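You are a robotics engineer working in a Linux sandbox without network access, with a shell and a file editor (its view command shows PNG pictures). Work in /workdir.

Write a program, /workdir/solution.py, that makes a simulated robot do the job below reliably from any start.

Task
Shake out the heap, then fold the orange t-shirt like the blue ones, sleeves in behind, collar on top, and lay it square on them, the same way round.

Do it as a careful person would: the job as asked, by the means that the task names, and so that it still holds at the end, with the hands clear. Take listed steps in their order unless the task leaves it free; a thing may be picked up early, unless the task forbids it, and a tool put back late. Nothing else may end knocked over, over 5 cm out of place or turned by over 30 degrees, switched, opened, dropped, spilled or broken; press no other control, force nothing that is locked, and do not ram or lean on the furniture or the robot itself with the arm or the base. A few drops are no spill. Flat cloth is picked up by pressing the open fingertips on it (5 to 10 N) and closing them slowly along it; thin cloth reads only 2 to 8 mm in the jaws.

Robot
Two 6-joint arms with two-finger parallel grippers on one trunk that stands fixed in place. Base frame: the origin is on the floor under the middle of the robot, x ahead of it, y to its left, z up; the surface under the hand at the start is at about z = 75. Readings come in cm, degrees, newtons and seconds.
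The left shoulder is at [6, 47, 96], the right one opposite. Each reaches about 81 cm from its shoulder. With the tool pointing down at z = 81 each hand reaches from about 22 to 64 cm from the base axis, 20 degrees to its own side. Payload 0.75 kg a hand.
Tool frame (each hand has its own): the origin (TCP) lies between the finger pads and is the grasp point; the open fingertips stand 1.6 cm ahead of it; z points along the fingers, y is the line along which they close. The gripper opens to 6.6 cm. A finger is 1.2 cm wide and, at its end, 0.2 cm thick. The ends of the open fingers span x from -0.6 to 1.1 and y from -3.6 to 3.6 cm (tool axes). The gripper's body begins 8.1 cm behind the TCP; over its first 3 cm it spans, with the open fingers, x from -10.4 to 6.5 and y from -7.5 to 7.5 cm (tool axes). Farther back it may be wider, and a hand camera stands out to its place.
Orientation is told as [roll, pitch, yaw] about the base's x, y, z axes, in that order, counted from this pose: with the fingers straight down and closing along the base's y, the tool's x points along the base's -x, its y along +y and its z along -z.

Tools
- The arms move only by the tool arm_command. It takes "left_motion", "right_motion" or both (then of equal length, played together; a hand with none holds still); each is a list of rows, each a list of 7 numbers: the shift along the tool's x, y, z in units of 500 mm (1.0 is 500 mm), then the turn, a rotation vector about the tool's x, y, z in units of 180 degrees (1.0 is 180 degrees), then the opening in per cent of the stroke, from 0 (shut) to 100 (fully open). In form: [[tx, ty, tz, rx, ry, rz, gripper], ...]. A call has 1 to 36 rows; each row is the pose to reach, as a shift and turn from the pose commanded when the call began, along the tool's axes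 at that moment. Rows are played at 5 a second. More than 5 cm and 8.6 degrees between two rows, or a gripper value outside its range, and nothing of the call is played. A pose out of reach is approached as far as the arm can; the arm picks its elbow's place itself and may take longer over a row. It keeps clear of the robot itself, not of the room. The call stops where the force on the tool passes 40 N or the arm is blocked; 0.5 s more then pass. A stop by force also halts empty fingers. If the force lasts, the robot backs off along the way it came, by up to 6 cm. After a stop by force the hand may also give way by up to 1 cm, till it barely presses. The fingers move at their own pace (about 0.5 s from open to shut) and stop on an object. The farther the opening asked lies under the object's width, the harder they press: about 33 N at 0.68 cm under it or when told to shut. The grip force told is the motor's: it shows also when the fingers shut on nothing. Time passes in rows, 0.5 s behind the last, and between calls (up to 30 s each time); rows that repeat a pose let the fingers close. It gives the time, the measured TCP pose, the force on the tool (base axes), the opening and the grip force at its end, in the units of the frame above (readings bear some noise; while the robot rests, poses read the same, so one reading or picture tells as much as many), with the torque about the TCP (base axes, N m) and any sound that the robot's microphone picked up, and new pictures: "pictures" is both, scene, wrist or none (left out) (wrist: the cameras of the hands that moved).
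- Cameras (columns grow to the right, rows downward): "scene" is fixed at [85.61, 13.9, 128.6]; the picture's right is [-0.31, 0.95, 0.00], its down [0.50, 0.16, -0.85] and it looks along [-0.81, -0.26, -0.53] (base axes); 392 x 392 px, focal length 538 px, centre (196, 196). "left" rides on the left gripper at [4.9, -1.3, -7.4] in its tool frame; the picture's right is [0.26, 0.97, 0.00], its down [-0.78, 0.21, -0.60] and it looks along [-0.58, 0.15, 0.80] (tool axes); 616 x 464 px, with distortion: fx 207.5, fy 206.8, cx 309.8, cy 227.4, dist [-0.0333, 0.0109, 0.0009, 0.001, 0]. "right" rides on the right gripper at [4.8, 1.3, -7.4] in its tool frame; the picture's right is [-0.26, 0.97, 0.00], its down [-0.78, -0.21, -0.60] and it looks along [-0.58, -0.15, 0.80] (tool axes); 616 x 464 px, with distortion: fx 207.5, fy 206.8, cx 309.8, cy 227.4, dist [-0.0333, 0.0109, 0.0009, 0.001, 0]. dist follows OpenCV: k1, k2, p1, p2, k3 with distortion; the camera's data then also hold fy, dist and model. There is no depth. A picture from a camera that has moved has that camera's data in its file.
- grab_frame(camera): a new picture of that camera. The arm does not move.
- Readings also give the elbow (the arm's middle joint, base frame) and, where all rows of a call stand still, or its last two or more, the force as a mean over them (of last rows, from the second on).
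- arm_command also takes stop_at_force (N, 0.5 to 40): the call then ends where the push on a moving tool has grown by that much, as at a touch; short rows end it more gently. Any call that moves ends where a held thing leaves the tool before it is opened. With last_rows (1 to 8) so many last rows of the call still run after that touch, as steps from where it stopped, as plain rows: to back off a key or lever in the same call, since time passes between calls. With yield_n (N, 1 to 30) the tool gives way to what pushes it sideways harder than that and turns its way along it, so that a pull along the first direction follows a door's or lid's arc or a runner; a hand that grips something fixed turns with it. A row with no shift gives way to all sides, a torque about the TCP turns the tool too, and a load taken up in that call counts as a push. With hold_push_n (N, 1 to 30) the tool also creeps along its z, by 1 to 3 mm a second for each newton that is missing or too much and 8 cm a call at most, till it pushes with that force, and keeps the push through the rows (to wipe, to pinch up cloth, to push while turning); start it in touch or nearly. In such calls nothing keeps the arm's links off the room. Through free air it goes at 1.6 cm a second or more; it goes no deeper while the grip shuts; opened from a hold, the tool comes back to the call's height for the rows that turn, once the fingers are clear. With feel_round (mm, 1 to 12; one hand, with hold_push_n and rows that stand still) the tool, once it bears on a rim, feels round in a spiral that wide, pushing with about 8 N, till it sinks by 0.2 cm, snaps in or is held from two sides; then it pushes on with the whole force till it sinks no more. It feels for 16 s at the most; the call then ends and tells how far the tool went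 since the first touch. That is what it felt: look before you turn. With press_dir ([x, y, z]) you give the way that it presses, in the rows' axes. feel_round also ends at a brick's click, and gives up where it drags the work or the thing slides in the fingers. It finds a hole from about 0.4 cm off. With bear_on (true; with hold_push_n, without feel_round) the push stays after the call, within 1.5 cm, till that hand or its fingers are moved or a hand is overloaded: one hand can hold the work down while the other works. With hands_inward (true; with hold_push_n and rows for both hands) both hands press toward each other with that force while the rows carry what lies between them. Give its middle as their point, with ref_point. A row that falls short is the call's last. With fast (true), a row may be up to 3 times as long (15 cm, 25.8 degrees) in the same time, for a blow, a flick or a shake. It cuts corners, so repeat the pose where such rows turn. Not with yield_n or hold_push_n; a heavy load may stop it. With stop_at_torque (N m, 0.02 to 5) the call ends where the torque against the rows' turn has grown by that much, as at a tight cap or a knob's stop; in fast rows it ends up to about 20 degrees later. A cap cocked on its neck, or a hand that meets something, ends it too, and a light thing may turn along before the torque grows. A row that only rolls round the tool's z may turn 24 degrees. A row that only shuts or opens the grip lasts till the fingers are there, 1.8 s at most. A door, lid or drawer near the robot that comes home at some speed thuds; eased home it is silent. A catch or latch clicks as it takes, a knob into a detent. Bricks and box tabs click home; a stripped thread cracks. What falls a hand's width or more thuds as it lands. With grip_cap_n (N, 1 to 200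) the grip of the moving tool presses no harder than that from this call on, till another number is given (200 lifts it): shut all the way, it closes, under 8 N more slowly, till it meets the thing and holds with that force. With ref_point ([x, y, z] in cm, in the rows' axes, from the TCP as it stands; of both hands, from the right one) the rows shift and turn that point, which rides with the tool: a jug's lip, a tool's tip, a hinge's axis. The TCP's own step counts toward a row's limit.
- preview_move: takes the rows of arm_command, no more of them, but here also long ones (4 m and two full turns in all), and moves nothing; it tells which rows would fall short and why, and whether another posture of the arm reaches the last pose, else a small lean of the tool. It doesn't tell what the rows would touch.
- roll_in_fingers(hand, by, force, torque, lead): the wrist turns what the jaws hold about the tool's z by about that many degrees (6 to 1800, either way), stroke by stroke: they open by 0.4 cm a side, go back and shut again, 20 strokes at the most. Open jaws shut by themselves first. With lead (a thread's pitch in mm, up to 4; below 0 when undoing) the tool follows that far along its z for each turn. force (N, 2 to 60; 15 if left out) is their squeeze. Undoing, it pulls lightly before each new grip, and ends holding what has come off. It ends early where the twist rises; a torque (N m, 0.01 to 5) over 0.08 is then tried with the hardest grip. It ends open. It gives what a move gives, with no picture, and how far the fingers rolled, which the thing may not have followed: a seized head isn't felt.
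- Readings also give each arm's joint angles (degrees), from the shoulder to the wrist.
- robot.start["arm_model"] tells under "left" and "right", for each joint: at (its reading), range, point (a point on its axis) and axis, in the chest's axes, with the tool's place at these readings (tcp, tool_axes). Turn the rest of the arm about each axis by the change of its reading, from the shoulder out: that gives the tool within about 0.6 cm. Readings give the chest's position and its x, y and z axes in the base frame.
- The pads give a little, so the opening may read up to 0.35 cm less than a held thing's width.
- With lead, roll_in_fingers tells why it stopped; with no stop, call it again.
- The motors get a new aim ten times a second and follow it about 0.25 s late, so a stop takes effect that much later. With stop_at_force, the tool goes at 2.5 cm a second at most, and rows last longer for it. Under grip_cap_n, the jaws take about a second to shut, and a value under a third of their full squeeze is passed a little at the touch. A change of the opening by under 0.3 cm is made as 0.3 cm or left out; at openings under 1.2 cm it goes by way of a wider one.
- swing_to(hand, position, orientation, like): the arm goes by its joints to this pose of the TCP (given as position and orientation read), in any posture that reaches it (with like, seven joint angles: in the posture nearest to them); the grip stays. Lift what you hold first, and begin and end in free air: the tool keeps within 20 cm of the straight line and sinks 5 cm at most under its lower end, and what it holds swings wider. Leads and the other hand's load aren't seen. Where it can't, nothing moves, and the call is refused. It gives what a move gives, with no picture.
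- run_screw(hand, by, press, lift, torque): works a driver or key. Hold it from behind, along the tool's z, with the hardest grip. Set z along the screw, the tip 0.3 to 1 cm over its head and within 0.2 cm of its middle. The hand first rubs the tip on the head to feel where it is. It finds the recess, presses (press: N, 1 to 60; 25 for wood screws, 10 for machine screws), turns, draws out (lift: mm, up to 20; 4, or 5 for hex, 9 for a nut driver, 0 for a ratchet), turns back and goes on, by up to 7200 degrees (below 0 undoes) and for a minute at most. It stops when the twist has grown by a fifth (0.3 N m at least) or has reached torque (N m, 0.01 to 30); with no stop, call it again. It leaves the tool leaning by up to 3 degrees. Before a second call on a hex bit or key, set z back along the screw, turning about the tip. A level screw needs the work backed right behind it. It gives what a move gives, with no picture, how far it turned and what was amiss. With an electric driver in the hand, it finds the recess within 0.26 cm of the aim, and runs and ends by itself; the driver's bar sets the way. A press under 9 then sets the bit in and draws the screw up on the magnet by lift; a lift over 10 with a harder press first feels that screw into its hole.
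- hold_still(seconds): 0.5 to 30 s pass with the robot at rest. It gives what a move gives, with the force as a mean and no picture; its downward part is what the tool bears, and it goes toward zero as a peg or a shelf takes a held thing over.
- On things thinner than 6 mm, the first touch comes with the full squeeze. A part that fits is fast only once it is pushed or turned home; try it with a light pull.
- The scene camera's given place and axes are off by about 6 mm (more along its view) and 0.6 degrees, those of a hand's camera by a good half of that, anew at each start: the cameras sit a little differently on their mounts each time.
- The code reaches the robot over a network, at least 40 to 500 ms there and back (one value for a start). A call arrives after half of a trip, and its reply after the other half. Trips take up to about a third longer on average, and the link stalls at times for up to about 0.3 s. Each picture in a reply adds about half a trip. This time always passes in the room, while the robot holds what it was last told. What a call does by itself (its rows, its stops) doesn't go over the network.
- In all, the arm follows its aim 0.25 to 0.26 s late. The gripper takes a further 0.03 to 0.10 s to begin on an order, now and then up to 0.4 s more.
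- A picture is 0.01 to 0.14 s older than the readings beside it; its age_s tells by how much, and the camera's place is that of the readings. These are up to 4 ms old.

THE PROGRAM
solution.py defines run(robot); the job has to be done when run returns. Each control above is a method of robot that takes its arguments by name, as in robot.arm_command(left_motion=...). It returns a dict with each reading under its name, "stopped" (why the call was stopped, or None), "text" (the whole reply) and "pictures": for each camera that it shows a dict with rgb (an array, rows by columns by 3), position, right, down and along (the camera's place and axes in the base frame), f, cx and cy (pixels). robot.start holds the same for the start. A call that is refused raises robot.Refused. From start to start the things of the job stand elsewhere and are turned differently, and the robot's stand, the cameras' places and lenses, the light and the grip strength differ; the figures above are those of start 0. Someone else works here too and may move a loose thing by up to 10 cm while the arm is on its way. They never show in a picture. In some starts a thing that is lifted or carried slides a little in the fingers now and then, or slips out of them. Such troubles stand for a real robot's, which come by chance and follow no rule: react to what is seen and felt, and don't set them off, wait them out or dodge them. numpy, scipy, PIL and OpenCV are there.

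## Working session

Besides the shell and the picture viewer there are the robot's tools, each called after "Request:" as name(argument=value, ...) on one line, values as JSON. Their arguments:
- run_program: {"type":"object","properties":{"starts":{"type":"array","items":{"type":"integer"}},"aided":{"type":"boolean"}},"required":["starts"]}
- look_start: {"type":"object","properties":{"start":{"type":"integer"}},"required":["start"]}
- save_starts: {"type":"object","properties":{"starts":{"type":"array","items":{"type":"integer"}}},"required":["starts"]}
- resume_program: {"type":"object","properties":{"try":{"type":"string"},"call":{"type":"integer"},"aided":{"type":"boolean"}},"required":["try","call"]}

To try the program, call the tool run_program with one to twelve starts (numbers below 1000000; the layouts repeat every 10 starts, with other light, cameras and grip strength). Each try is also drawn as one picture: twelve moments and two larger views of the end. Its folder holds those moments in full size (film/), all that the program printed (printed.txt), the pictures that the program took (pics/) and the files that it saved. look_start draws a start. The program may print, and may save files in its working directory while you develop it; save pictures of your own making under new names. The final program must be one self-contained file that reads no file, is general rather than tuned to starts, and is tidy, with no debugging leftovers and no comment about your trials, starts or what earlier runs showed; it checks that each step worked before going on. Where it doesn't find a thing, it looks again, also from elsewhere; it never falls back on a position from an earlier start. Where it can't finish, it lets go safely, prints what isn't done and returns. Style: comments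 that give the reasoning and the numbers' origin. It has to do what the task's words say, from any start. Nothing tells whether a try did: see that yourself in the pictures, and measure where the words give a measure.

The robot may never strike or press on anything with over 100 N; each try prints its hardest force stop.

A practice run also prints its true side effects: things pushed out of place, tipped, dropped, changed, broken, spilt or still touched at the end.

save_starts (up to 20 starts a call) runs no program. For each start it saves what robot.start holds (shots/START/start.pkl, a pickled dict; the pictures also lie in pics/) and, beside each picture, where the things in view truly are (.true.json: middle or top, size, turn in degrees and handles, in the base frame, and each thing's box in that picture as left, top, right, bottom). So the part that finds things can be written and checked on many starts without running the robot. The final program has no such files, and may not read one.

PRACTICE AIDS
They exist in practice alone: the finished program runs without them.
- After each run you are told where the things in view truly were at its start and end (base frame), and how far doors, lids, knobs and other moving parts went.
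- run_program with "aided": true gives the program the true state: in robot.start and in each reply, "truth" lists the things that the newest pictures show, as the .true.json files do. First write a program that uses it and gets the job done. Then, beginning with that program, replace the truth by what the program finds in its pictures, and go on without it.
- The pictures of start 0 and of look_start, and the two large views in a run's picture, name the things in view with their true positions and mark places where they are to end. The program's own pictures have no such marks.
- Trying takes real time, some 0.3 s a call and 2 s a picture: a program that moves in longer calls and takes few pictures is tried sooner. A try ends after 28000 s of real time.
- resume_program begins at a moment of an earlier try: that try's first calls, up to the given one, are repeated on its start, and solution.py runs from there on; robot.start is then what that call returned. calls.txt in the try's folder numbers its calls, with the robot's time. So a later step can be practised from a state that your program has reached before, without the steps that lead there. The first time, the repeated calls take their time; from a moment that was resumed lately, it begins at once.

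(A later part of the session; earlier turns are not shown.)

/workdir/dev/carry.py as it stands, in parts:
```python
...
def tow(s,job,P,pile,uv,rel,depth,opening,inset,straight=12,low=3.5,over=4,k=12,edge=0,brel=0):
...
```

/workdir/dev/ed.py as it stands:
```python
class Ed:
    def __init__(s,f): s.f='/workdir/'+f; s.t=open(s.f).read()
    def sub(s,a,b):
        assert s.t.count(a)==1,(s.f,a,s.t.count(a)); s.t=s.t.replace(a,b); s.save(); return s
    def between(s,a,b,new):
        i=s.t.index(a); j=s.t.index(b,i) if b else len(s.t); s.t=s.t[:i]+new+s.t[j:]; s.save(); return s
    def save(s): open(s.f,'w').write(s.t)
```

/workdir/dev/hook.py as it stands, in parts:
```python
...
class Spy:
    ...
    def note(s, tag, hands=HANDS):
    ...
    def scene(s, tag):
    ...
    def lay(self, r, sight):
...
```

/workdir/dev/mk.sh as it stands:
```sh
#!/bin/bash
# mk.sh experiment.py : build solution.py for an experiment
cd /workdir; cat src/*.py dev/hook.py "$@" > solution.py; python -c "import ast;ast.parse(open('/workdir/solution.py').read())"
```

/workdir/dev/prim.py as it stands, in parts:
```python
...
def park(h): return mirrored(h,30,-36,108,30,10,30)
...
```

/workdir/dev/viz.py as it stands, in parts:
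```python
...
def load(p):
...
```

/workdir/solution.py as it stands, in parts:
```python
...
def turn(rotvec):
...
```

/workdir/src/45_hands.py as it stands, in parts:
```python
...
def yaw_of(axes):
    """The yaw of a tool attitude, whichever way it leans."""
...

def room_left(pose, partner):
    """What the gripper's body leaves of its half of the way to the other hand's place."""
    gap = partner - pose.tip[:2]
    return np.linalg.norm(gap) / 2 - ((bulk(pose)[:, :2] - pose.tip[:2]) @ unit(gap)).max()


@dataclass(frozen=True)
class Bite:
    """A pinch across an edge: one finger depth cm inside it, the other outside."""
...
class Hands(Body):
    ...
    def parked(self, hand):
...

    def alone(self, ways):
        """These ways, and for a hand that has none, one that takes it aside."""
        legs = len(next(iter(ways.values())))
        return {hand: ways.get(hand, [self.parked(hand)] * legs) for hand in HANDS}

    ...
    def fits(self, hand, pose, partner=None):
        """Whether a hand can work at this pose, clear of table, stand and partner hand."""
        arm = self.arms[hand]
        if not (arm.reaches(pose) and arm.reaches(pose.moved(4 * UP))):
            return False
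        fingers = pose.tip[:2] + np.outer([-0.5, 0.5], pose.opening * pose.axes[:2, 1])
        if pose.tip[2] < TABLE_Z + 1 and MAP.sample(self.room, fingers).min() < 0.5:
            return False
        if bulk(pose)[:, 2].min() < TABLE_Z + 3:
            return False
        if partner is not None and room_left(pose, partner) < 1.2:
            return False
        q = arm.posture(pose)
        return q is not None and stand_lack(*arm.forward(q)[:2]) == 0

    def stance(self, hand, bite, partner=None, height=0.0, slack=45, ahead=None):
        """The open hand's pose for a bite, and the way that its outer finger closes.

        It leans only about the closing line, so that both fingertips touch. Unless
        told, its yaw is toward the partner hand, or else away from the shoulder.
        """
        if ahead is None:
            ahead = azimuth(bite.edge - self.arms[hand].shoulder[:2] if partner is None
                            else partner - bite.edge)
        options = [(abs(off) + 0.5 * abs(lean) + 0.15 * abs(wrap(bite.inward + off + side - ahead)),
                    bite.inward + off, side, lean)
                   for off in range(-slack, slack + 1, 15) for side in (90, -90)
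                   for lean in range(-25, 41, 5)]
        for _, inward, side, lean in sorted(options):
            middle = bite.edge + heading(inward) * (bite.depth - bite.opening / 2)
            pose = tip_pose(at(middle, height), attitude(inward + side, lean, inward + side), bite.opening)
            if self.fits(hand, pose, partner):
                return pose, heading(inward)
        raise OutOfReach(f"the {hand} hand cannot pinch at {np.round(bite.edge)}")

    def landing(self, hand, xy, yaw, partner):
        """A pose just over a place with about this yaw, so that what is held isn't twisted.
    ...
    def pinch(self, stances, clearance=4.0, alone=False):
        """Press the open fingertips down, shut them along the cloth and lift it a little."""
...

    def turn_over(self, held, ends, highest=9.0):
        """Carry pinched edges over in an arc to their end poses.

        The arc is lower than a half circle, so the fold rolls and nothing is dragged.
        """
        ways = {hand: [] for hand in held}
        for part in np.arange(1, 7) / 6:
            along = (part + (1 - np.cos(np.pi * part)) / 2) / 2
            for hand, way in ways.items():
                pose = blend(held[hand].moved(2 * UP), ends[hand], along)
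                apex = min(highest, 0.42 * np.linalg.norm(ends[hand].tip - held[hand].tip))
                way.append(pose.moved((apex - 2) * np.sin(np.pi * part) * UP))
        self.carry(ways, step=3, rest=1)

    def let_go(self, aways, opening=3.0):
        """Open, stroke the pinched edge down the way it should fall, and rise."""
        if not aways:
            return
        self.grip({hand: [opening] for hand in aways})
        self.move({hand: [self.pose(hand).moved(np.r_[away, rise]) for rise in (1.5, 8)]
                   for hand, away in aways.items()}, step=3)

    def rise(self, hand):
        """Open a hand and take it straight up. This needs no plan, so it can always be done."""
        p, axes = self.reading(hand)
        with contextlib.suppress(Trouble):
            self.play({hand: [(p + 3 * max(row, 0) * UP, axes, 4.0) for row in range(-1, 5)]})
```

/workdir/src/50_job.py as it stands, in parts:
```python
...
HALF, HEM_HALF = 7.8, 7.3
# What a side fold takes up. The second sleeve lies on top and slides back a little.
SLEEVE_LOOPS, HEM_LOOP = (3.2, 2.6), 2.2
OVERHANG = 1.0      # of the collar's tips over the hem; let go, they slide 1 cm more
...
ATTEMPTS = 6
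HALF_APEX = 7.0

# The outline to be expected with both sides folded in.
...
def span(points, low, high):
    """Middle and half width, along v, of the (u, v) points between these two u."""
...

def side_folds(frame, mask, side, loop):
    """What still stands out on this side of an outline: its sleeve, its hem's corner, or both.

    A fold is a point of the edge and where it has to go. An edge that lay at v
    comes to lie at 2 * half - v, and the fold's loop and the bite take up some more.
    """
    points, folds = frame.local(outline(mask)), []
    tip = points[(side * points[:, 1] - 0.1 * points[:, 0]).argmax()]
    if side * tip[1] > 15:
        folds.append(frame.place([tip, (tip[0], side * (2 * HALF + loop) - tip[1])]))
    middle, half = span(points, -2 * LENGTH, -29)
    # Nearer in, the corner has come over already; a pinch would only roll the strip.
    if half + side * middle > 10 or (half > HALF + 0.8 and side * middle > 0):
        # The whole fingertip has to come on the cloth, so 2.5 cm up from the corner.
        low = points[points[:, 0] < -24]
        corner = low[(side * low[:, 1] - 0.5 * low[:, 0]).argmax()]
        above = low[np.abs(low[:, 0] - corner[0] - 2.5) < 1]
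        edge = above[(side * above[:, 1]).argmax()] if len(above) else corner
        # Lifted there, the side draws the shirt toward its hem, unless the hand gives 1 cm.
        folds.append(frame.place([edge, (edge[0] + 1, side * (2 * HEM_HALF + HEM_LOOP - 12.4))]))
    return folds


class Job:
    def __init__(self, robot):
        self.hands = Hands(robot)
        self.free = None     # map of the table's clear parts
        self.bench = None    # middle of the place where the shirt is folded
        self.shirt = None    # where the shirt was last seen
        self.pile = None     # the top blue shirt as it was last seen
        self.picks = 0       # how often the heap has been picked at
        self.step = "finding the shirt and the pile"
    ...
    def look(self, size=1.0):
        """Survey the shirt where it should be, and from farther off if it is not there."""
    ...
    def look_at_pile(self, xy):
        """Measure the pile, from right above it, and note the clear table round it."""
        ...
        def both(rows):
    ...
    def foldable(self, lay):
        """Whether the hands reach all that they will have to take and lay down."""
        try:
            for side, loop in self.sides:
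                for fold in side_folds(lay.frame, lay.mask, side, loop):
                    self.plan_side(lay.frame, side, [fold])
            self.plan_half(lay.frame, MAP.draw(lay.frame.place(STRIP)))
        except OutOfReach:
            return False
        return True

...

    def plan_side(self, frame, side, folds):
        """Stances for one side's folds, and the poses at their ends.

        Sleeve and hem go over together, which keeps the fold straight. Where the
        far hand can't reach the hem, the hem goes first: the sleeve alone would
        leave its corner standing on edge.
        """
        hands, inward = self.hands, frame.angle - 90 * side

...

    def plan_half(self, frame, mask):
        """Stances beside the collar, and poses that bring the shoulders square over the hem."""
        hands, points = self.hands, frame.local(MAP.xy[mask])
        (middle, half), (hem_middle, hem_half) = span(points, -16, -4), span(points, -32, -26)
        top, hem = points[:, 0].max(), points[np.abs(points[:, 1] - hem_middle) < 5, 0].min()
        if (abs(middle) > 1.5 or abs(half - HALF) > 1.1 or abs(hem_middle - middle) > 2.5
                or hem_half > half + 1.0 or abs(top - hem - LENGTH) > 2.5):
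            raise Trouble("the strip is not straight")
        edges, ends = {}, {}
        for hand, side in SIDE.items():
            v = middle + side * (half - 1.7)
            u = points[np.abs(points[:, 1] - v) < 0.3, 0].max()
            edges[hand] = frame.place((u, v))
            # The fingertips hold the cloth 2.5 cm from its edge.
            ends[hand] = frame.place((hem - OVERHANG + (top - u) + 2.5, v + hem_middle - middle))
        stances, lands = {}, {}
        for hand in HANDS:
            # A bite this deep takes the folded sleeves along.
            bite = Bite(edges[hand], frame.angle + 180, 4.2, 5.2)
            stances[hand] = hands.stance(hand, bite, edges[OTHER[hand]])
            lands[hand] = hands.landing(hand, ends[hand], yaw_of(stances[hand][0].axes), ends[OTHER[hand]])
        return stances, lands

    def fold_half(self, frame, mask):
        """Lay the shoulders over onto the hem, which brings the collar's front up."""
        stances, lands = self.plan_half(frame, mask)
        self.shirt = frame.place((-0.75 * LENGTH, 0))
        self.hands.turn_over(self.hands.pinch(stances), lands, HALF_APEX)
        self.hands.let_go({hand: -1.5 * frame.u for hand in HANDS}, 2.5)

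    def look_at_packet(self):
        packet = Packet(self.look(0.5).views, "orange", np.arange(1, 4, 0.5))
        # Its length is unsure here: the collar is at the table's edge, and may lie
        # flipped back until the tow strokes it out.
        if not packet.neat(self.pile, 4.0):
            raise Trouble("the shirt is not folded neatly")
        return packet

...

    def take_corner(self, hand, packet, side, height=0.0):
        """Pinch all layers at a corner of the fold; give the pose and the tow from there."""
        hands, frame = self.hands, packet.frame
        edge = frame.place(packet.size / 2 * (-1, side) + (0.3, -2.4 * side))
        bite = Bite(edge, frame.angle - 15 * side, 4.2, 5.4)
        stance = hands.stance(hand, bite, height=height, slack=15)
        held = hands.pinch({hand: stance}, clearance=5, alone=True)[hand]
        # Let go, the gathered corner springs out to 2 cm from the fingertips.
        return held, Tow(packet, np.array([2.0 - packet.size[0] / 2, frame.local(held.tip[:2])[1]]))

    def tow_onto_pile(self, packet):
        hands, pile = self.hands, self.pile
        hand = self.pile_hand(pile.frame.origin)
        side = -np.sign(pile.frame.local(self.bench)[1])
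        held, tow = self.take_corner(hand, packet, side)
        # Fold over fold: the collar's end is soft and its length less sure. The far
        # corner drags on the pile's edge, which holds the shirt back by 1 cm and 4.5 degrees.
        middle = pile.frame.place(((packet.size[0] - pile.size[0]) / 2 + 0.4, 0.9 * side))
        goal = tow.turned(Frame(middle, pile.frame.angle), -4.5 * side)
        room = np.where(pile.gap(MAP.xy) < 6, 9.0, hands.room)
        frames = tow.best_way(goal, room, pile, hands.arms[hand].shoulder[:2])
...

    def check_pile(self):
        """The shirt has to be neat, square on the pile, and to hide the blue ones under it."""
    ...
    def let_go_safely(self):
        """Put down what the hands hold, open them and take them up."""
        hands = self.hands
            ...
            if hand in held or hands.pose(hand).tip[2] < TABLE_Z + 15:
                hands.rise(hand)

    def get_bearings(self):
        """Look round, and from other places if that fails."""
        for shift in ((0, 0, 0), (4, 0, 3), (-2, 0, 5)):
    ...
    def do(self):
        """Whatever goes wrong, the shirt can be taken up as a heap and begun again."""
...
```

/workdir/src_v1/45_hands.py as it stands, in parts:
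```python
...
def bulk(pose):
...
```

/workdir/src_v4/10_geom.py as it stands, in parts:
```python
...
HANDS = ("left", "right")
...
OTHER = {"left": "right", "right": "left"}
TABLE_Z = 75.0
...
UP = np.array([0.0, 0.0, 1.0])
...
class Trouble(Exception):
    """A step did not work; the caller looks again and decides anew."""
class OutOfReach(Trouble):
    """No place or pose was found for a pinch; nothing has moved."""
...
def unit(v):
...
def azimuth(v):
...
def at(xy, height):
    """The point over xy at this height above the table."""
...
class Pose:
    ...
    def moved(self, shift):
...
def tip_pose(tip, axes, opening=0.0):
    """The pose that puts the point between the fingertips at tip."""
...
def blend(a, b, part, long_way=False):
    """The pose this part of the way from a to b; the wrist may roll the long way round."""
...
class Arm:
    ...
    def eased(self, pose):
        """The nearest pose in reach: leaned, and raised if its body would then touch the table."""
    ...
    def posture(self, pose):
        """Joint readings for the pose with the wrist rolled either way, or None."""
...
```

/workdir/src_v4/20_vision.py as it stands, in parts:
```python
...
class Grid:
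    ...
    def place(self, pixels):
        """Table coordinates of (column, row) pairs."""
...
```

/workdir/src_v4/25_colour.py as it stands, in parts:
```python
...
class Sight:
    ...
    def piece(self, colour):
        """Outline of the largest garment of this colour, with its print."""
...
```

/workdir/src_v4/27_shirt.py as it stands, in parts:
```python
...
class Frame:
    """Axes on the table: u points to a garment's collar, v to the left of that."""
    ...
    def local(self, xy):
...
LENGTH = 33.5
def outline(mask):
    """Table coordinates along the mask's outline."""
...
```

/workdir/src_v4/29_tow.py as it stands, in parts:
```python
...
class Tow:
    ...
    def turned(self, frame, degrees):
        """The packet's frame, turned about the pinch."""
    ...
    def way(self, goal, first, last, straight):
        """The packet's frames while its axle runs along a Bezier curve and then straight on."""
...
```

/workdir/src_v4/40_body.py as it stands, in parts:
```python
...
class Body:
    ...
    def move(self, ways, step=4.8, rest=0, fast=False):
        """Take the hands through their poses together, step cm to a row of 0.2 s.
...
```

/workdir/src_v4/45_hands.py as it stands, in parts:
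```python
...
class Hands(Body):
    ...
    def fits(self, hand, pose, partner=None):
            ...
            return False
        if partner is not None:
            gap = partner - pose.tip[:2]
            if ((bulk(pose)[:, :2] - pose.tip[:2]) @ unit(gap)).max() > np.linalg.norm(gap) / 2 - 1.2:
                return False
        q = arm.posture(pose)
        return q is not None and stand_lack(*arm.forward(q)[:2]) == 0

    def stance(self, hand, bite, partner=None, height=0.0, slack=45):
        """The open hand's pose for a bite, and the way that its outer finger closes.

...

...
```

View /workdir/pics/a.png

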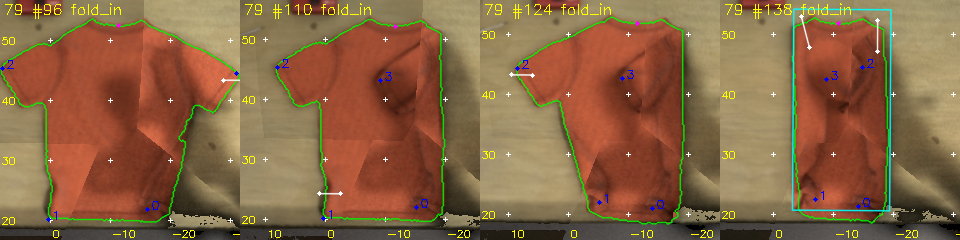

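```bash
cd /workdir; python - <<'E'
exec(open('/workdir/dev/ed.py').read())
e=Ed('src/45_hands.py')
e.sub('''        if partner is not None and room_left(pose, partner) < 1.2:
            return False
''','''        if partner is not None:
            gap = partner - pose.tip[:2]
            if ((bulk(pose)[:, :2] - pose.tip[:2]) @ unit(gap)).max() > np.linalg.norm(gap) / 2 - 1.2:
                return False
''')
e.between('def room_left(','@dataclass(frozen=True)\nclass Bite','')
e.sub("slack=45, ahead=None):","slack=45):")
e.between('''        It leans only about the closing line, so that both fingertips touch. Unless''','''        options = [(abs(off) + 0.5''','''        It leans only about the closing line, so that both fingertips touch.
        """
        ahead = azimuth(bite.edge - self.arms[hand].shoulder[:2] if partner is None
                        else partner - bite.edge)
''')
e.between('    def turn_over(','    def let_go(','''    def turn_over(self, held, ends, arc):
        """Carry pinched edges over to their end poses; arc lists parts of the way and heights."""
        ways = {}
        for hand, end in ends.items():
            poses = [blend(held[hand], end, part) for part, _ in arc]
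            ways[hand] = [tip_pose(at(pose.tip, max(height, pose.tip[2] - TABLE_Z)), pose.axes)
                          for pose, (_, height) in zip(poses, arc)] + [end]
        self.carry(ways, step=3, rest=1)

''')
e=Ed('src/50_job.py')
e.between('def side_folds(','class Job:','''def side_folds(frame, mask, side, loop):
    """What still stands out on this side of an outline: its hem's corner, its sleeve, or both.

    A fold is a point of the edge and where it has to go. An edge that lay at v
    comes to lie at 2 * half - v, and the fold's loop and the bite take up some more.
    The hem goes first: the sleeve alone would leave its corner standing on edge.
    """
    points, folds = frame.local(outline(mask)), []
    middle, half = span(points, -2 * LENGTH, -29)
    # Nearer in, the corner has come over already; a pinch would only roll the strip.
    if half + side * middle > 10 or (half > HALF + 0.8 and side * middle > 0):
        # The whole fingertip has to come on the cloth, so 2.5 cm up from the corner.
        low = points[points[:, 0] < -24]
        corner = low[(side * low[:, 1] - 0.5 * low[:, 0]).argmax()]
        above = low[np.abs(low[:, 0] - corner[0] - 2.5) < 1]
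        edge = above[(side * above[:, 1]).argmax()] if len(above) else corner
        # Lifted there, the side draws the shirt toward its hem, unless the hand gives way.
        folds.append(frame.place([edge, (edge[0] + 1.5, side * (2 * HEM_HALF + HEM_LOOP - 12.4))]))
    tip = points[(side * points[:, 1] - 0.1 * points[:, 0]).argmax()]
    if side * tip[1] > 15:
        folds.append(frame.place([tip, (tip[0], side * (2 * HALF + loop) - tip[1])]))
    return folds


''')
e.sub("self.plan_side(lay.frame, side, [fold])","self.plan_side(lay.frame, side, fold)")
e.between('    def plan_side(','    def plan_half(','''    def plan_side(self, frame, side, fold):
        """The hand for a side fold, its stance, and its pose at the end."""
        hands, bite = self.hands, Bite(fold[0], frame.angle - 90 * side, 2.5, 3.5)

        def stretch(hand):
            # Pinching takes more reach than laying down, for which the hand may lean farther.
            return (np.linalg.norm(fold - hands.arms[hand].shoulder[:2], axis=1) + (4, 0)).max()

        for hand in sorted(HANDS, key=stretch):
            with contextlib.suppress(OutOfReach):
                arm, stance = hands.arms[hand], hands.stance(hand, bite)
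                last = tip_pose(at(fold[1], 2), stance[0].axes)
                if stretch(hand) < 75 and arm.posture(arm.eased(last)) is not None:
                    return hand, stance, last
        raise OutOfReach(f"no hand can fold from {np.round(fold[0])}")

    def fold_in(self, frame, side, fold):
        hands, (hand, stance, last) = self.hands, self.plan_side(frame, side, fold)
        arc = SIDE_ARC * (1, np.linalg.norm(fold[1] - fold[0]))
        hands.turn_over(hands.pinch({hand: stance}, alone=True), {hand: last}, arc)
        hands.let_go({hand: -1.5 * side * frame.v}, 2.0)

    def fold_sides(self, lay):
        """Fold both sides onto the back, with a look after each fold; give the strip's outline."""
        mask = lay.mask
        for _ in range(8):
            folds = [(side, fold) for side, loop in self.sides
                     for fold in side_folds(lay.frame, mask, side, loop)]
            if not folds:
                return mask
            try:
                self.fold_in(lay.frame, *folds[0])
            except Missed as trouble:
                print(f"Trying again: {trouble}.")
            mask = self.look().piece("orange")
        raise Trouble("the sides do not stay folded in")

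''')
e.sub("lands, HALF_APEX)","lands, HALF_ARC)")
e.sub("HALF_APEX = 7.0\n",'''
# Arcs, as part of the way and height. A side's is lower than a half circle, so that
# the fold rolls and nothing is dragged; its heights are shares of the way's length.
SIDE_ARC = np.array([(0.12, 0.3), (0.29, 0.37), (0.5, 0.4), (0.71, 0.37), (0.88, 0.28)])
HALF_ARC = [(0.12, 4.6), (0.29, 6.7), (0.5, 7.5), (0.71, 7.1), (0.88, 5.4)]
''')
e.sub("(3.2, 2.6), 2.2","(3.2, 2.6), 2.8")
e.sub("goal = tow.turned(Frame(middle, pile.frame.angle), -4.5 * side)","goal = tow.turned(Frame(middle, pile.frame.angle), -0.0 * side)")
E
cat > dev/z5.py <<'E'
RESUME=('049_start79',138)
def experiment(s,job):
    job.shirt=job.bench; F=Frame(np.array([54.2,-11.3]),0.); H=job.hands
    mask=job.look().piece('orange')
    C=H.carry
    def carry(ways,**k):
        for a,b in ((0,2),(2,3),(3,4),(4,5),(5,9)):
            C({h:w[a:b] for h,w in ways.items()},**k); s.scene('%d'%b); s.dbg[-1]['im']=s.dbg[-1]['im'][130:330,50:270]; s.note('at')
    H.carry=carry
    job.fold_half(F,mask); job.look_at_packet()
E
dev/mk.sh dev/carry.py dev/z5.py
```

```text
(no output)
```

Request:
resume_program(try="049_start79", call=138, aided=true)

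```text
start 79: the program ran to its end; ended at 250 s after 23 calls; force stops 0; side effects: bear tee is still touched; picture: runs/050_start79/film.png
truly, at the start (base frame, cm): orange t-shirt middle [36.6, -18.4, 77.1], its own corners (two of the hem, then the upper outer ends) [[29.4, -25.4, 75.2], [34.6, -24.7, 77.1], [44.7, -27.7, 75.3], [34.2, -8.8, 75.1]], the middle of its top edge [44.7, -22.6, 75.8], 27% lying open; folded blue t-shirt middle [32.3, -52.3, 78.0], turned -81.0 degrees; test button middle [55.0, 2.0, 77.0], slid to -0.0 (shut 0.0, open 0.3); folded blue t-shirt middle [32.3, -52.7, 76.0], turned -84.0 degrees; screwdriver middle [49.2, 16.3, 75.8], turned -70.0 degrees; battery tester middle [59.0, 2.0, 76.5], turned -90.0 degrees; charger switch middle [65.0, 19.4, 77.9], slid to 0.0 (shut 0.0, open 1.4); battery charger middle [68.0, 17.0, 76.9], turned -90.0 degrees; artificial plant middle [53.3, -71.6, 78.1], turned -129.0 degrees; rechargeable battery middle [72.9, 3.4, 75.9], turned -84.0 degrees; green box lid middle [74.7, 3.0, 77.8], turned to -0.0 degrees (shut 0.0, open 115.0)
truly, at the end (base frame, cm): orange t-shirt middle [23.5, -10.9, 76.5], its own corners (two of the hem, then the upper outer ends) [[18.1, -15.2, 77.4], [17.7, -5.2, 77.7], [20.0, -13.7, 75.5], [21.5, -8.7, 75.8]], the middle of its top edge [22.4, -12.2, 78.6], 28% lying open; test button middle [55.0, 2.0, 77.0], slid to -0.0 (shut 0.0, open 0.3); folded blue t-shirt middle [32.3, -52.3, 78.0], turned -81.0 degrees; screwdriver middle [49.2, 16.3, 75.8], turned -70.0 degrees; folded blue t-shirt middle [32.3, -52.7, 76.0], turned -84.0 degrees; battery tester middle [59.0, 2.0, 76.5], turned -90.0 degrees
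truly, parts that move: test button slides from 0 (shut) to 3 (open) mm: -0 at the start, -0 to -0 on the way, -0 at the end; charger switch slides from 0 (shut) to 14 (open) mm: 0 at the start, 0 to 0 on the way, 0 at the end; green box lid turns from 0 (shut) to 115 (open) degrees: -0 at the start, -0 to -0 on the way, -0 at the end
FAILED Trouble('the left hand has not arrived')
real 136 s, robot 250 s, 23 calls, 9 pictures
```

```bash
cd /workdir; grep -v "> " runs/050_start79/log.txt | cut -c1-170; python dev/dbg.py 050 "T('scene')+D[-1:]" 3 12 "(13,14)"
```

```text
#144 t231 profile 8.1/-6.9 8.1/-7.1 7.9/-7.3 7.9/-7.7 8.1/-7.5 7.5/-7.3 7.3/-7.3 u -35.4..-1.2
#144 t231 pinch left [50.5 -5.1 75. ] yaw -75 lean 35
#144 t231 pinch right [ 49.8 -16.9  75. ] yaw 90 lean 30
#149 t240 pinched | l tip [48.7 -4.9 75.8] F [ 6.5 -6.4 -1.9] w 0.47 | r tip [ 47.7 -16.9  76.3] F [ 5.6  4.1 -5.1] w 0.39
#151 t242 at | l tip [41.3 -5.5 81.4] F [ 6.7 -9.1 -2. ] w 0.47 | r tip [ 41.1 -17.3  81.9] F [ 4.   2.8 -1.7] w 0.39
#153 t243 at | l tip [35.3 -5.  82.7] F [ 5.3 -7.7 -2.8] w 0.47 | r tip [ 35.4 -17.   82.6] F [ 4.9  4.2 -2.6] w 0.39
#155 t245 at | l tip [29.6 -5.2 82.1] F [ 4.6 -7.8 -2.7] w 0.47 | r tip [ 29.8 -16.9  82.3] F [ 3.4  4.1 -3.2] w 0.39
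#157 t246 at | l tip [24.8 -5.  80.6] F [ 4.  -8.3 -2.6] w 0.46 | r tip [ 25.  -17.1  80.3] F [ 3.7  4.2 -3.5] w 0.39
#159 t248 at | l tip [21.6 -5.2 79.8] F [ 1.5 -5.6 -0.3] w 0.46 | r tip [ 22.4 -17.1  79.5] F [1.4 2.4 1.3] w 0.39
#159 t248 let go | l tip [21.6 -5.2 79.8] F [ 1.5 -5.6 -0.3] w 0.46 | r tip [ 22.4 -17.1  79.5] F [1.4 2.4 1.3] w 0.39
#161 t250 TEXT ["left hand out of reach, approached as far as the arm can: row 1 (row 1: the arm would meet the robot's body; short by 0.4 cm and 0.0 degrees)", "right ha
#161 t250 TROUBLE in let_go the left hand has not arrived
#161 t250 FAILED the left hand has not arrived
#161 t250 PRINT FAILED Trouble('the left hand has not arrived')
6
```

View /workdir/pics/a.png

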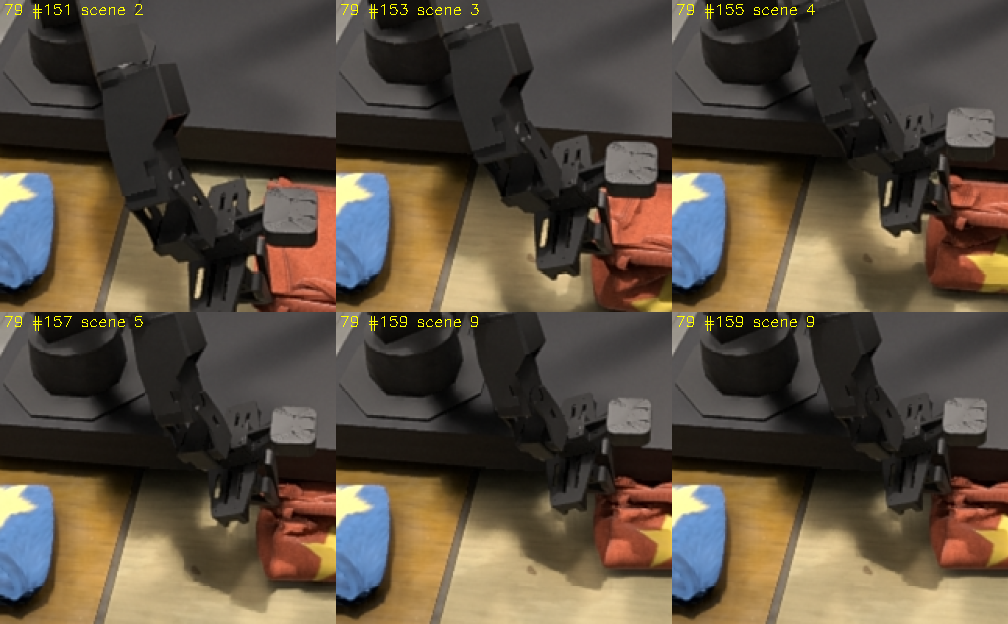

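```bash
cd /workdir; python - <<'E'
import glob,cv2,numpy as np
F=sorted(glob.glob('/workdir/runs/050_start79/pics/*scene*.png')); print(F)
I=[cv2.resize(cv2.imread(f)[220:392,170:392],None,fx=1.6,fy=1.6,interpolation=cv2.INTER_CUBIC) for f in F[-6:]]
while len(I)<6: I.append(I[-1]*0)
cv2.imwrite('/workdir/pics/a.png',np.vstack([np.hstack(I[:3]),np.hstack(I[3:6])]))
E
```

```text
['/workdir/runs/050_start79/pics/180_scene.png', '/workdir/runs/050_start79/pics/182_scene.png', '/workdir/runs/050_start79/pics/184_scene.png', '/workdir/runs/050_start79/pics/186_scene.png', '/workdir/runs/050_start79/pics/188_scene.png']
```

View /workdir/pics/a.png

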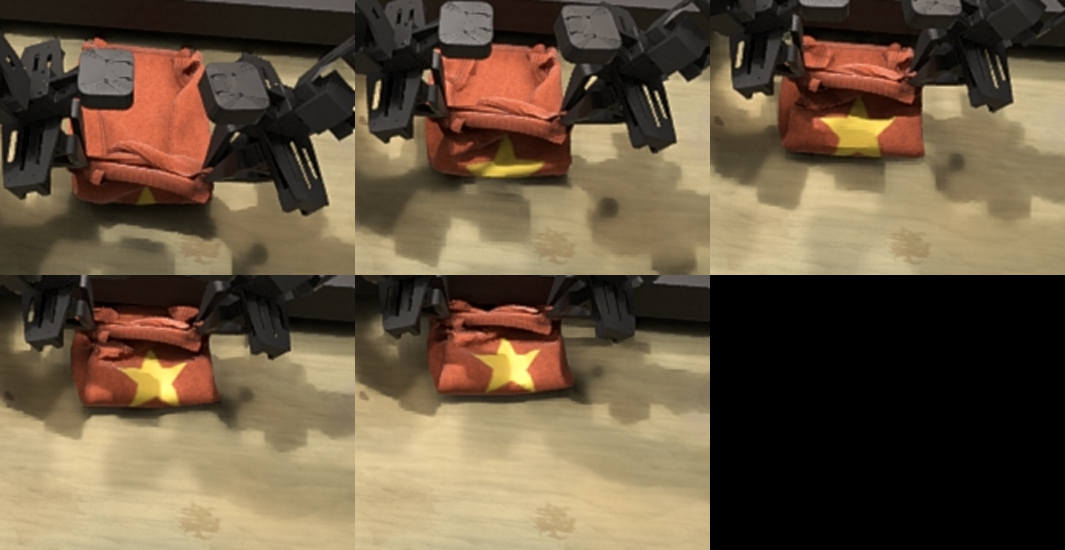

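```bash
cd /workdir; python - <<'E'
exec(open('/workdir/dev/ed.py').read())
e=Ed('src/45_hands.py')
e.between('''        self.move({hand: [self.pose(hand).moved(np.r_[away, rise]) for rise in (1.5, 8)]''','''    def rise(''','''        try:
            self.move({hand: [self.pose(hand).moved(np.r_[away, rise]) for rise in (1.5, 8)]
                       for hand, away in aways.items()}, step=3)
        except Trouble:
            # Next to its stand the robot may not allow the stroke.
            for hand in aways:
                self.rise(hand)

''')
e=Ed('src/50_job.py')
e.sub("[(0.12, 4.6), (0.29, 6.7), (0.5, 7.5), (0.71, 7.1), (0.88, 5.4)]","[(0.1, 6), (0.29, 8.3), (0.5, 9), (0.71, 9), (0.88, 7.5)]")
E
sed -i 's/\[130:330,50:270\]/[220:392,170:392]/' dev/z5.py; dev/mk.sh dev/carry.py dev/z5.py
cat > dev/t27.py <<'E'
"""drag of the strip in the half fold"""
exec(open('/workdir/dev/common.py').read())
import re
num=lambda s:[float(x) for x in re.findall(r'-?\d+\.?\d*',s)]
for pre in sys.argv[1].split(','):
  out=[]
  for d in sorted(glob.glob('/workdir/runs/%s*'%pre)):
    L=open(d+'/log.txt').read().split('\n'); D=pickle.load(open(d+'/dbg.pkl','rb'))
    for i in [k for k,l in enumerate(L) if ' profile ' in l]:
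        c=int(L[i].split()[0][1:]); t=[e for e in D if e.get('truth') and e['call']<=c][-1]['truth']
        pk=[l for l in L[i:i+20] if 'packet orange' in l]
        if not pk: continue
        n=num(pk[0].split('orange')[1]); c2=int(pk[0].split()[0][1:]); t2=[e for e in D if e.get('truth') and e['call']<=c2][-1]['truth']
        a,b=np.array(t['own_corners']),np.array(t2['own_corners']); mid=(t['neck'][0]+1.5+a[:2,0].mean()-1)/2
        out.append('%s drag %.1f fold %.1f neck %.1f'%(d[-2:],(a[:2,0]-b[:2,0]).mean(),n[0]+n[3]/2-mid,t2['neck'][0]-b[:2,0].mean()))
  print(pre,' | '.join(out))
E
python dev/t27.py 041,046,049
```

```text
041 50 drag -1.1 fold -1.8 neck 4.6 | 51 drag -1.5 fold -2.4 neck -4.3 | 52 drag -1.3 fold -2.5 neck -6.3 | 53 drag -1.3 fold -3.5 neck -5.9 | 54 drag -1.4 fold -1.8 neck -4.5 | 55 drag -0.9 fold -2.8 neck -3.5 | 56 drag -1.4 fold -2.9 neck -5.4 | 57 drag -1.9 fold -1.8 neck -4.9 | 58 drag -0.9 fold -1.4 neck -3.6 | 59 drag -1.3 fold -1.6 neck -1.6
046 60 drag -1.4 fold -1.3 neck -3.6 | 61 drag -1.1 fold -3.0 neck -5.0 | 62 drag -0.8 fold -1.7 neck -3.6 | 64 drag -0.8 fold -1.9 neck -3.5 | 66 drag -1.0 fold -2.3 neck -4.6 | 68 drag -1.7 fold -1.6 neck -4.8 | 69 drag -1.2 fold -2.3 neck -6.0
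049 70 drag 1.1 fold -3.0 neck -2.1 | 73 drag 0.7 fold -4.1 neck -3.5 | 74 drag 4.4 fold -6.4 neck 6.7 | 75 drag 2.0 fold -5.5 neck -1.8 | 76 drag 1.5 fold -4.1 neck 4.8 | 77 drag 1.1 fold -3.4 neck -2.4
```

Request:
resume_program(try="049_start79", call=138, aided=true)

```text
start 79: the program ran to its end; ended at 260 s after 31 calls; force stops 0; side effects: none; picture: runs/051_start79/film.png
truly, at the start (base frame, cm): orange t-shirt middle [36.6, -18.4, 77.1], its own corners (two of the hem, then the upper outer ends) [[29.4, -25.4, 75.2], [34.6, -24.7, 77.1], [44.7, -27.7, 75.3], [34.2, -8.8, 75.1]], the middle of its top edge [44.7, -22.6, 75.8], 27% lying open; folded blue t-shirt middle [32.3, -52.3, 78.0], turned -81.0 degrees; test button middle [55.0, 2.0, 77.0], slid to -0.0 (shut 0.0, open 0.3); folded blue t-shirt middle [32.3, -52.7, 76.0], turned -84.0 degrees; screwdriver middle [49.2, 16.3, 75.8], turned -70.0 degrees; battery tester middle [59.0, 2.0, 76.5], turned -90.0 degrees; charger switch middle [65.0, 19.4, 77.9], slid to 0.0 (shut 0.0, open 1.4); battery charger middle [68.0, 17.0, 76.9], turned -90.0 degrees; artificial plant middle [53.3, -71.6, 78.1], turned -129.0 degrees; rechargeable battery middle [72.9, 3.4, 75.9], turned -84.0 degrees; green box lid middle [74.7, 3.0, 77.8], turned to -0.0 degrees (shut 0.0, open 115.0)
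truly, at the end (base frame, cm): orange t-shirt middle [24.2, -10.3, 76.8], its own corners (two of the hem, then the upper outer ends) [[20.6, -14.5, 76.8], [19.9, -5.0, 76.9], [19.3, -13.1, 76.6], [20.9, -8.3, 75.9]], the middle of its top edge [23.8, -10.8, 79.3], 25% lying open; test button middle [55.0, 2.0, 77.0], slid to -0.0 (shut 0.0, open 0.3); screwdriver middle [49.2, 16.3, 75.8], turned -70.0 degrees; folded blue t-shirt middle [32.3, -52.3, 78.0], turned -81.0 degrees
truly, parts that move: test button slides from 0 (shut) to 3 (open) mm: -0 at the start, -0 to -0 on the way, -0 at the end; charger switch slides from 0 (shut) to 14 (open) mm: 0 at the start, 0 to 0 on the way, 0 at the end; green box lid turns from 0 (shut) to 115 (open) degrees: -0 at the start, -0 to -0 on the way, -0 at the end
real 155 s, robot 260 s, 31 calls, 13 pictures
```

```bash
cd /workdir; grep -v "> \| at |" runs/051_start79/log.txt | cut -c1-170; python dev/t27.py 051; python dev/dbg.py 051 "T('scene')+D[-1:]" 3 10 "(12,15)"
```

```text
#144 t231 profile 8.1/-6.9 8.1/-7.1 7.9/-7.3 7.9/-7.5 7.9/-7.7 7.3/-7.3 7.3/-7.3 u -35.4..-1.2
#144 t231 pinch left [50.7 -5.3 75. ] yaw -75 lean 35
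#144 t231 pinch right [ 49.8 -17.1  75. ] yaw 90 lean 30
#149 t240 pinched | l tip [48.9 -5.2 75.8] F [ 8.1 -8.2 -1.8] w 0.72 | r tip [ 47.7 -17.2  76.3] F [ 4.4  4.  -4.1] w 0.33
#159 t247 let go | l tip [21.4 -5.4 80.4] F [ 0.5 -1.9  2.1] w 0.70 | r tip [ 22.3 -17.1  79.5] F [0.9 1.3 3.3] w 0.32
#161 t249 TEXT ["left hand out of reach, approached as far as the arm can: row 1 (row 1: the arm would meet the robot's body; short by 1.0 cm and 0.0 degrees)", "right ha
#169 t260 packet orange [ 25.1 -10.7] angle -171 size [14.5 17.2] top 2.0 star [-2.4 -0.8] fill 0.93
051 79 drag 1.8 fold -4.8 neck 3.6
6
```

View /workdir/pics/a.png

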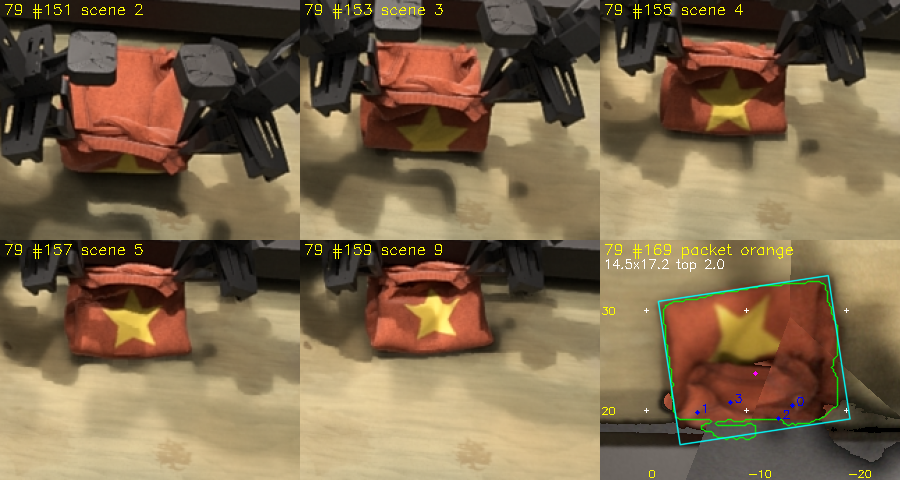

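```bash
cd /workdir; python - <<'E'
exec(open('/workdir/dev/ed.py').read())
e=Ed('src/50_job.py')
e.sub('''        """Stances beside the collar, and poses that bring the shoulders square over the hem."""''','''        """Stances beside the collar, a pull, and poses that bring the shoulders square over the hem."""''')
e.sub('''        stances, lands = {}, {}
''','''        # Nearer than x = 25, the stand cramps the hands at the hem, so the strip is first
        # drawn away from it, at most to where the outer fingers stood.
        pull = np.clip(25 - min(end[0] for end in ends.values()), 0, 3.5) * frame.u
        stances, lands = {}, {}
''')
e.sub('''hands.landing(hand, ends[hand], yaw_of(stances[hand][0].axes), ends[OTHER[hand]])
        return stances, lands''','''hands.landing(hand, ends[hand] + pull, yaw_of(stances[hand][0].axes),
                                        ends[OTHER[hand]] + pull)
        return stances, np.r_[pull, 0], lands''')
e.between('''        stances, lands = self.plan_half(frame, mask)''','''    def look_at_packet''','''        hands, (stances, pull, lands) = self.hands, self.plan_half(frame, mask)
        self.shirt = frame.place((-0.75 * LENGTH, 0))
        held = {hand: pose.moved(pull) for hand, pose in hands.pinch(stances).items()}
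        if pull.any():
            hands.carry({hand: [pose.moved(3 * UP)] for hand, pose in held.items()}, step=1.5)
        hands.turn_over(held, lands, HALF_ARC)
        hands.let_go({hand: -1.5 * frame.u for hand in HANDS}, 2.5)

''')
E
cat > dev/z5.py <<'E'
RESUME=('049_start79',138)
def experiment(s,job):
    job.shirt=job.bench; F=Frame(np.array([54.2,-11.3]),0.); H=job.hands
    mask=job.look().piece('orange')
    job.fold_half(F,mask); P=job.look_at_packet(); job.look_at_pile(job.pile.frame.origin); job.tow_onto_pile(P); job.check_pile()
E
dev/mk.sh dev/carry.py dev/z5.py
```

```text
(no output)
```

Request:
resume_program(try="049_start79", call=138, aided=true)

```text
start 79: the program ran to its end; ended at 305 s after 41 calls; force stops 0; side effects: none; picture: runs/052_start79/film.png
truly, at the start (base frame, cm): orange t-shirt middle [36.6, -18.4, 77.1], its own corners (two of the hem, then the upper outer ends) [[29.4, -25.4, 75.2], [34.6, -24.7, 77.1], [44.7, -27.7, 75.3], [34.2, -8.8, 75.1]], the middle of its top edge [44.7, -22.6, 75.8], 27% lying open; folded blue t-shirt middle [32.3, -52.3, 78.0], turned -81.0 degrees; test button middle [55.0, 2.0, 77.0], slid to -0.0 (shut 0.0, open 0.3); folded blue t-shirt middle [32.3, -52.7, 76.0], turned -84.0 degrees; screwdriver middle [49.2, 16.3, 75.8], turned -70.0 degrees; battery tester middle [59.0, 2.0, 76.5], turned -90.0 degrees; charger switch middle [65.0, 19.4, 77.9], slid to 0.0 (shut 0.0, open 1.4); battery charger middle [68.0, 17.0, 76.9], turned -90.0 degrees; artificial plant middle [53.3, -71.6, 78.1], turned -129.0 degrees; rechargeable battery middle [72.9, 3.4, 75.9], turned -84.0 degrees; green box lid middle [74.7, 3.0, 77.8], turned to -0.0 degrees (shut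 0.0, open 115.0)
truly, at the end (base frame, cm): orange t-shirt middle [32.9, -52.8, 80.4], its own corners (two of the hem, then the upper outer ends) [[36.1, -49.7, 80.5], [36.0, -56.0, 80.4], [38.1, -50.5, 80.2], [35.5, -54.7, 81.5]], the middle of its top edge [41.8, -52.5, 78.2], 30% lying open; folded blue t-shirt middle [32.3, -52.3, 78.0], turned -81.0 degrees; folded blue t-shirt middle [32.3, -52.7, 76.0], turned -84.0 degrees; screwdriver middle [49.2, 16.3, 75.8], turned -70.0 degrees
truly, parts that move: test button slides from 0 (shut) to 3 (open) mm: -0 at the start, -0 to -0 on the way, -0 at the end; charger switch slides from 0 (shut) to 14 (open) mm: 0 at the start, 0 to 0 on the way, 0 at the end; green box lid turns from 0 (shut) to 115 (open) degrees: -0 at the start, -0 to -0 on the way, -0 at the end
real 315 s, robot 304 s, 41 calls, 14 pictures
```

```bash
cd /workdir; grep -v "> \| at |" runs/052_start79/log.txt | cut -c1-170; python dev/t27.py 052; python dev/dbg.py 052 "T('packet orange')" 3 12 "(12,13)"
```

```text
#144 t231 profile 8.1/-6.9 8.1/-7.1 7.9/-7.3 7.9/-7.5 7.9/-7.7 7.3/-7.3 7.3/-7.3 u -35.4..-1.2
#144 t231 pinch left [50.7 -5.3 75. ] yaw -75 lean 35
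#144 t231 pinch right [ 49.8 -17.1  75. ] yaw 90 lean 30
#149 t240 pinched | l tip [48.9 -5.2 75.9] F [ 8.8 -9.4 -2. ] w 0.41 | r tip [ 47.6 -17.2  76.3] F [ 4.5  4.3 -4.3] w 0.32
#151 t245 let go | l tip [25.7 -5.2 78.7] F [ 1. -2.  3.] w 0.41 | r tip [ 26.2 -16.9  78.4] F [0.4 1.1 3.9] w 0.32
#159 t259 packet orange [ 27.7 -10.8] angle -178 size [17.8 17.2] top 2.0 star [-2.7 -0.5] fill 0.94
#165 t270 packet blue [ 32.4 -52.3] angle 6 size [16.4 15.7] top 4.0 star [-4.9  0.5] fill 0.93
#165 t270 pinch right [34.7 -4.8 75. ] yaw 107 lean 0
#170 t282 pinched | r tip [33.1 -6.  76.4] F [ 4.1  6.7 -1.7] w 0.63
#171 t290 let go | r tip [ 27.5 -58.7  81.6] F [1.5 0.4 2.5] w 0.52
#179 t304 packet orange [ 33.6 -52.8] angle 2 size [16.9 16.3] top 6.5 star [-3.1 -0.6] fill 0.95
#179 t304 edges [ 0.6 -1.2  1.4 -0.1] turn -5
#179 t304 TRUE corners [[9.6, 5.8], [-5.2, 8.5], [-7.6, -7.4], [7.6, -10.1]] neck [ 9.4 -1.7] top 82.7 pile seen [ 0.1 -0. ] -3
052 79 drag -3.0 fold -0.5 neck -6.5
2
```

View /workdir/pics/a.png

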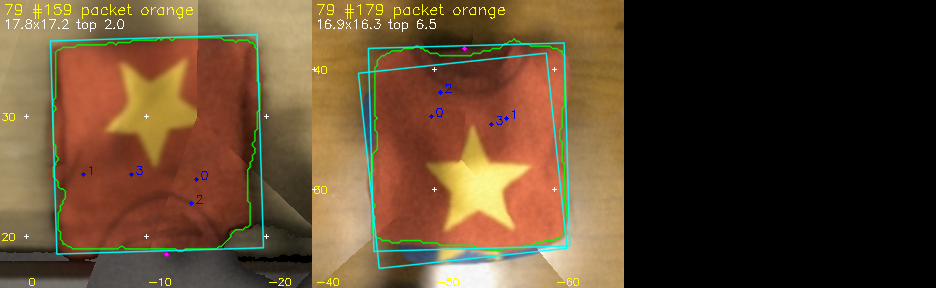

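```bash
cd /workdir; python - <<'E'
exec(open('/workdir/dev/ed.py').read())
e=Ed('src/50_job.py')
e.sub("-0.0 * side)","-1.5 * side)").sub("by 1 cm and 4.5 degrees.","by 1 cm and 1.5 degrees.")
e.sub("def take_corner(self, hand, packet, side, height=0.0):","def take_corner(self, hand, packet, side):").sub("hands.stance(hand, bite, height=height, slack=15)","hands.stance(hand, bite, slack=15)")
e.sub('''        """Put down what the hands hold, open them and take them up."""''','''        """Put down what the hands hold, open them and take them up and aside."""''')
e.sub('''                hands.rise(hand)

    def get_bearings''','''                hands.rise(hand)
        hands.park()

    def get_bearings''')
e=Ed('src/45_hands.py')
e.sub('''    def alone(self, ways):''','''    def park(self):
        """Take the hands aside one by one; if they are crossed, the first gets a second turn."""
        for hand in (*HANDS, HANDS[0]):
            if np.linalg.norm(self.pose(hand).p - self.parked(hand).p) > 4.5:
                with contextlib.suppress(Trouble):
                    self.move({hand: [self.parked(hand)]})

    def alone(self, ways):''')
E
cat > src/90_run.py <<'E'


def run(robot):
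    job = Job(robot)
    try:
        job.do()
        print("The orange shirt lies folded and square on the pile.")
    except Trouble as trouble:
        print(f"Not done, from {job.step} on: {trouble}.")
    finally:
        job.let_go_safely()
E
cat > src/00_head.py <<'E'
"""Shake out the orange t-shirt, fold it like the blue ones and lay it on them.

The hands' cameras first calibrate the arms on what they see of the table. All
later pictures are mapped onto the table's plane, where the outline of the
cloth tells what to do next:

1. Pick the heap up by one end and then by the opposite one, shake it, and hang
   it from the shoulders until it lies flat, face down and collar away.
2. Fold each side onto the back, hem first and then the sleeve.
3. Fold the shoulders over onto the hem, which brings the collar's front up.
4. Draw the packet by a corner along the table and up onto the pile.

Every step is looked at before the next. If one has gone wrong, the shirt is
shaken out again and the folding begins anew.

Lengths are in cm and angles in degrees, in the robot's base frame.
"""
E
cat > dev/final.sh <<'E'
#!/bin/bash
cd /workdir; cat src/*.py > solution.py; python -c "import ast;ast.parse(open('/workdir/solution.py').read())"; wc -l solution.py
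E
chmod +x dev/final.sh; cat > dev/y8.py <<'E'
CAP=7000
def experiment(s,job):
    try: job.do()
    finally: job.let_go_safely()
E
cat dev/common.py | head -20; ONLY=sides,half python dev/t16.py "[0,3,9]" "[(0,0,0)]" v | cut -c1-250
```

```text
import glob,pickle,sys,time,os
sys.path.insert(0,'/workdir/dev')
for _f in sorted(glob.glob('/workdir/src/*.py')): exec(compile(open(_f).read(),_f,'exec'))
from viz import sheet, grid as gridlines
np.set_printoptions(precision=2,suppress=True,linewidth=200)
ST0=pickle.load(open('/workdir/shots/0/start.pkl','rb'))
def new_arms(): return {h:Arm(ST0['arm_model'][h],np.array([0,0,96.]),np.eye(3)) for h in HANDS}
def rundir(r):
    if r=='-': return sorted(glob.glob('/workdir/runs/*'))[-1]
    return sorted(glob.glob('/workdir/runs/%s*'%r))[0]
def load_views(run,cal=None):
    d=rundir(run); log=pickle.load(open(d+'/log.pkl','rb')); arms=new_arms()
    for h,e in pickle.load(open(cal or d+'/cal.pkl','rb')).items(): arms[h].errors=e
    V=[]
    for l in log:
        v=None
        if l['pic']['rgb'].ndim<3: l['pic']['rgb']=cv2.imdecode(l['pic']['rgb'],1)
        if l['cam']!='scene':
            a=arms[l['cam']]; v=View(l['pic'],a,np.radians(l['read'][l['cam']+'_joint angles'])[a.joints]); v.tag=l['tag']; v.cam=l['cam']; v.truth=l['truth']
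        V.append(v)
0 [42.5  0. ] (0, 0, 0) P r-0/0 | L r0/0 z2 | P l-75/35 r75/35 | L l-85/35 z3 r85/35 z3
3 [38.5 -4. ] (0, 0, 0) P r-0/10 | L r0/10 z2 | P l-90/35 r90/35 | L l-100/35 z3 r100/35 z3
9 [ 37. -11.] (0, 0, 0) P r-0/15 | L r0/15 z2 | P l-75/40 r90/35 | L l-71/34 z4 r100/35 z3
```

```bash
cd /workdir; dev/mk.sh dev/carry.py dev/y8.py
```

```text
(no output)
```

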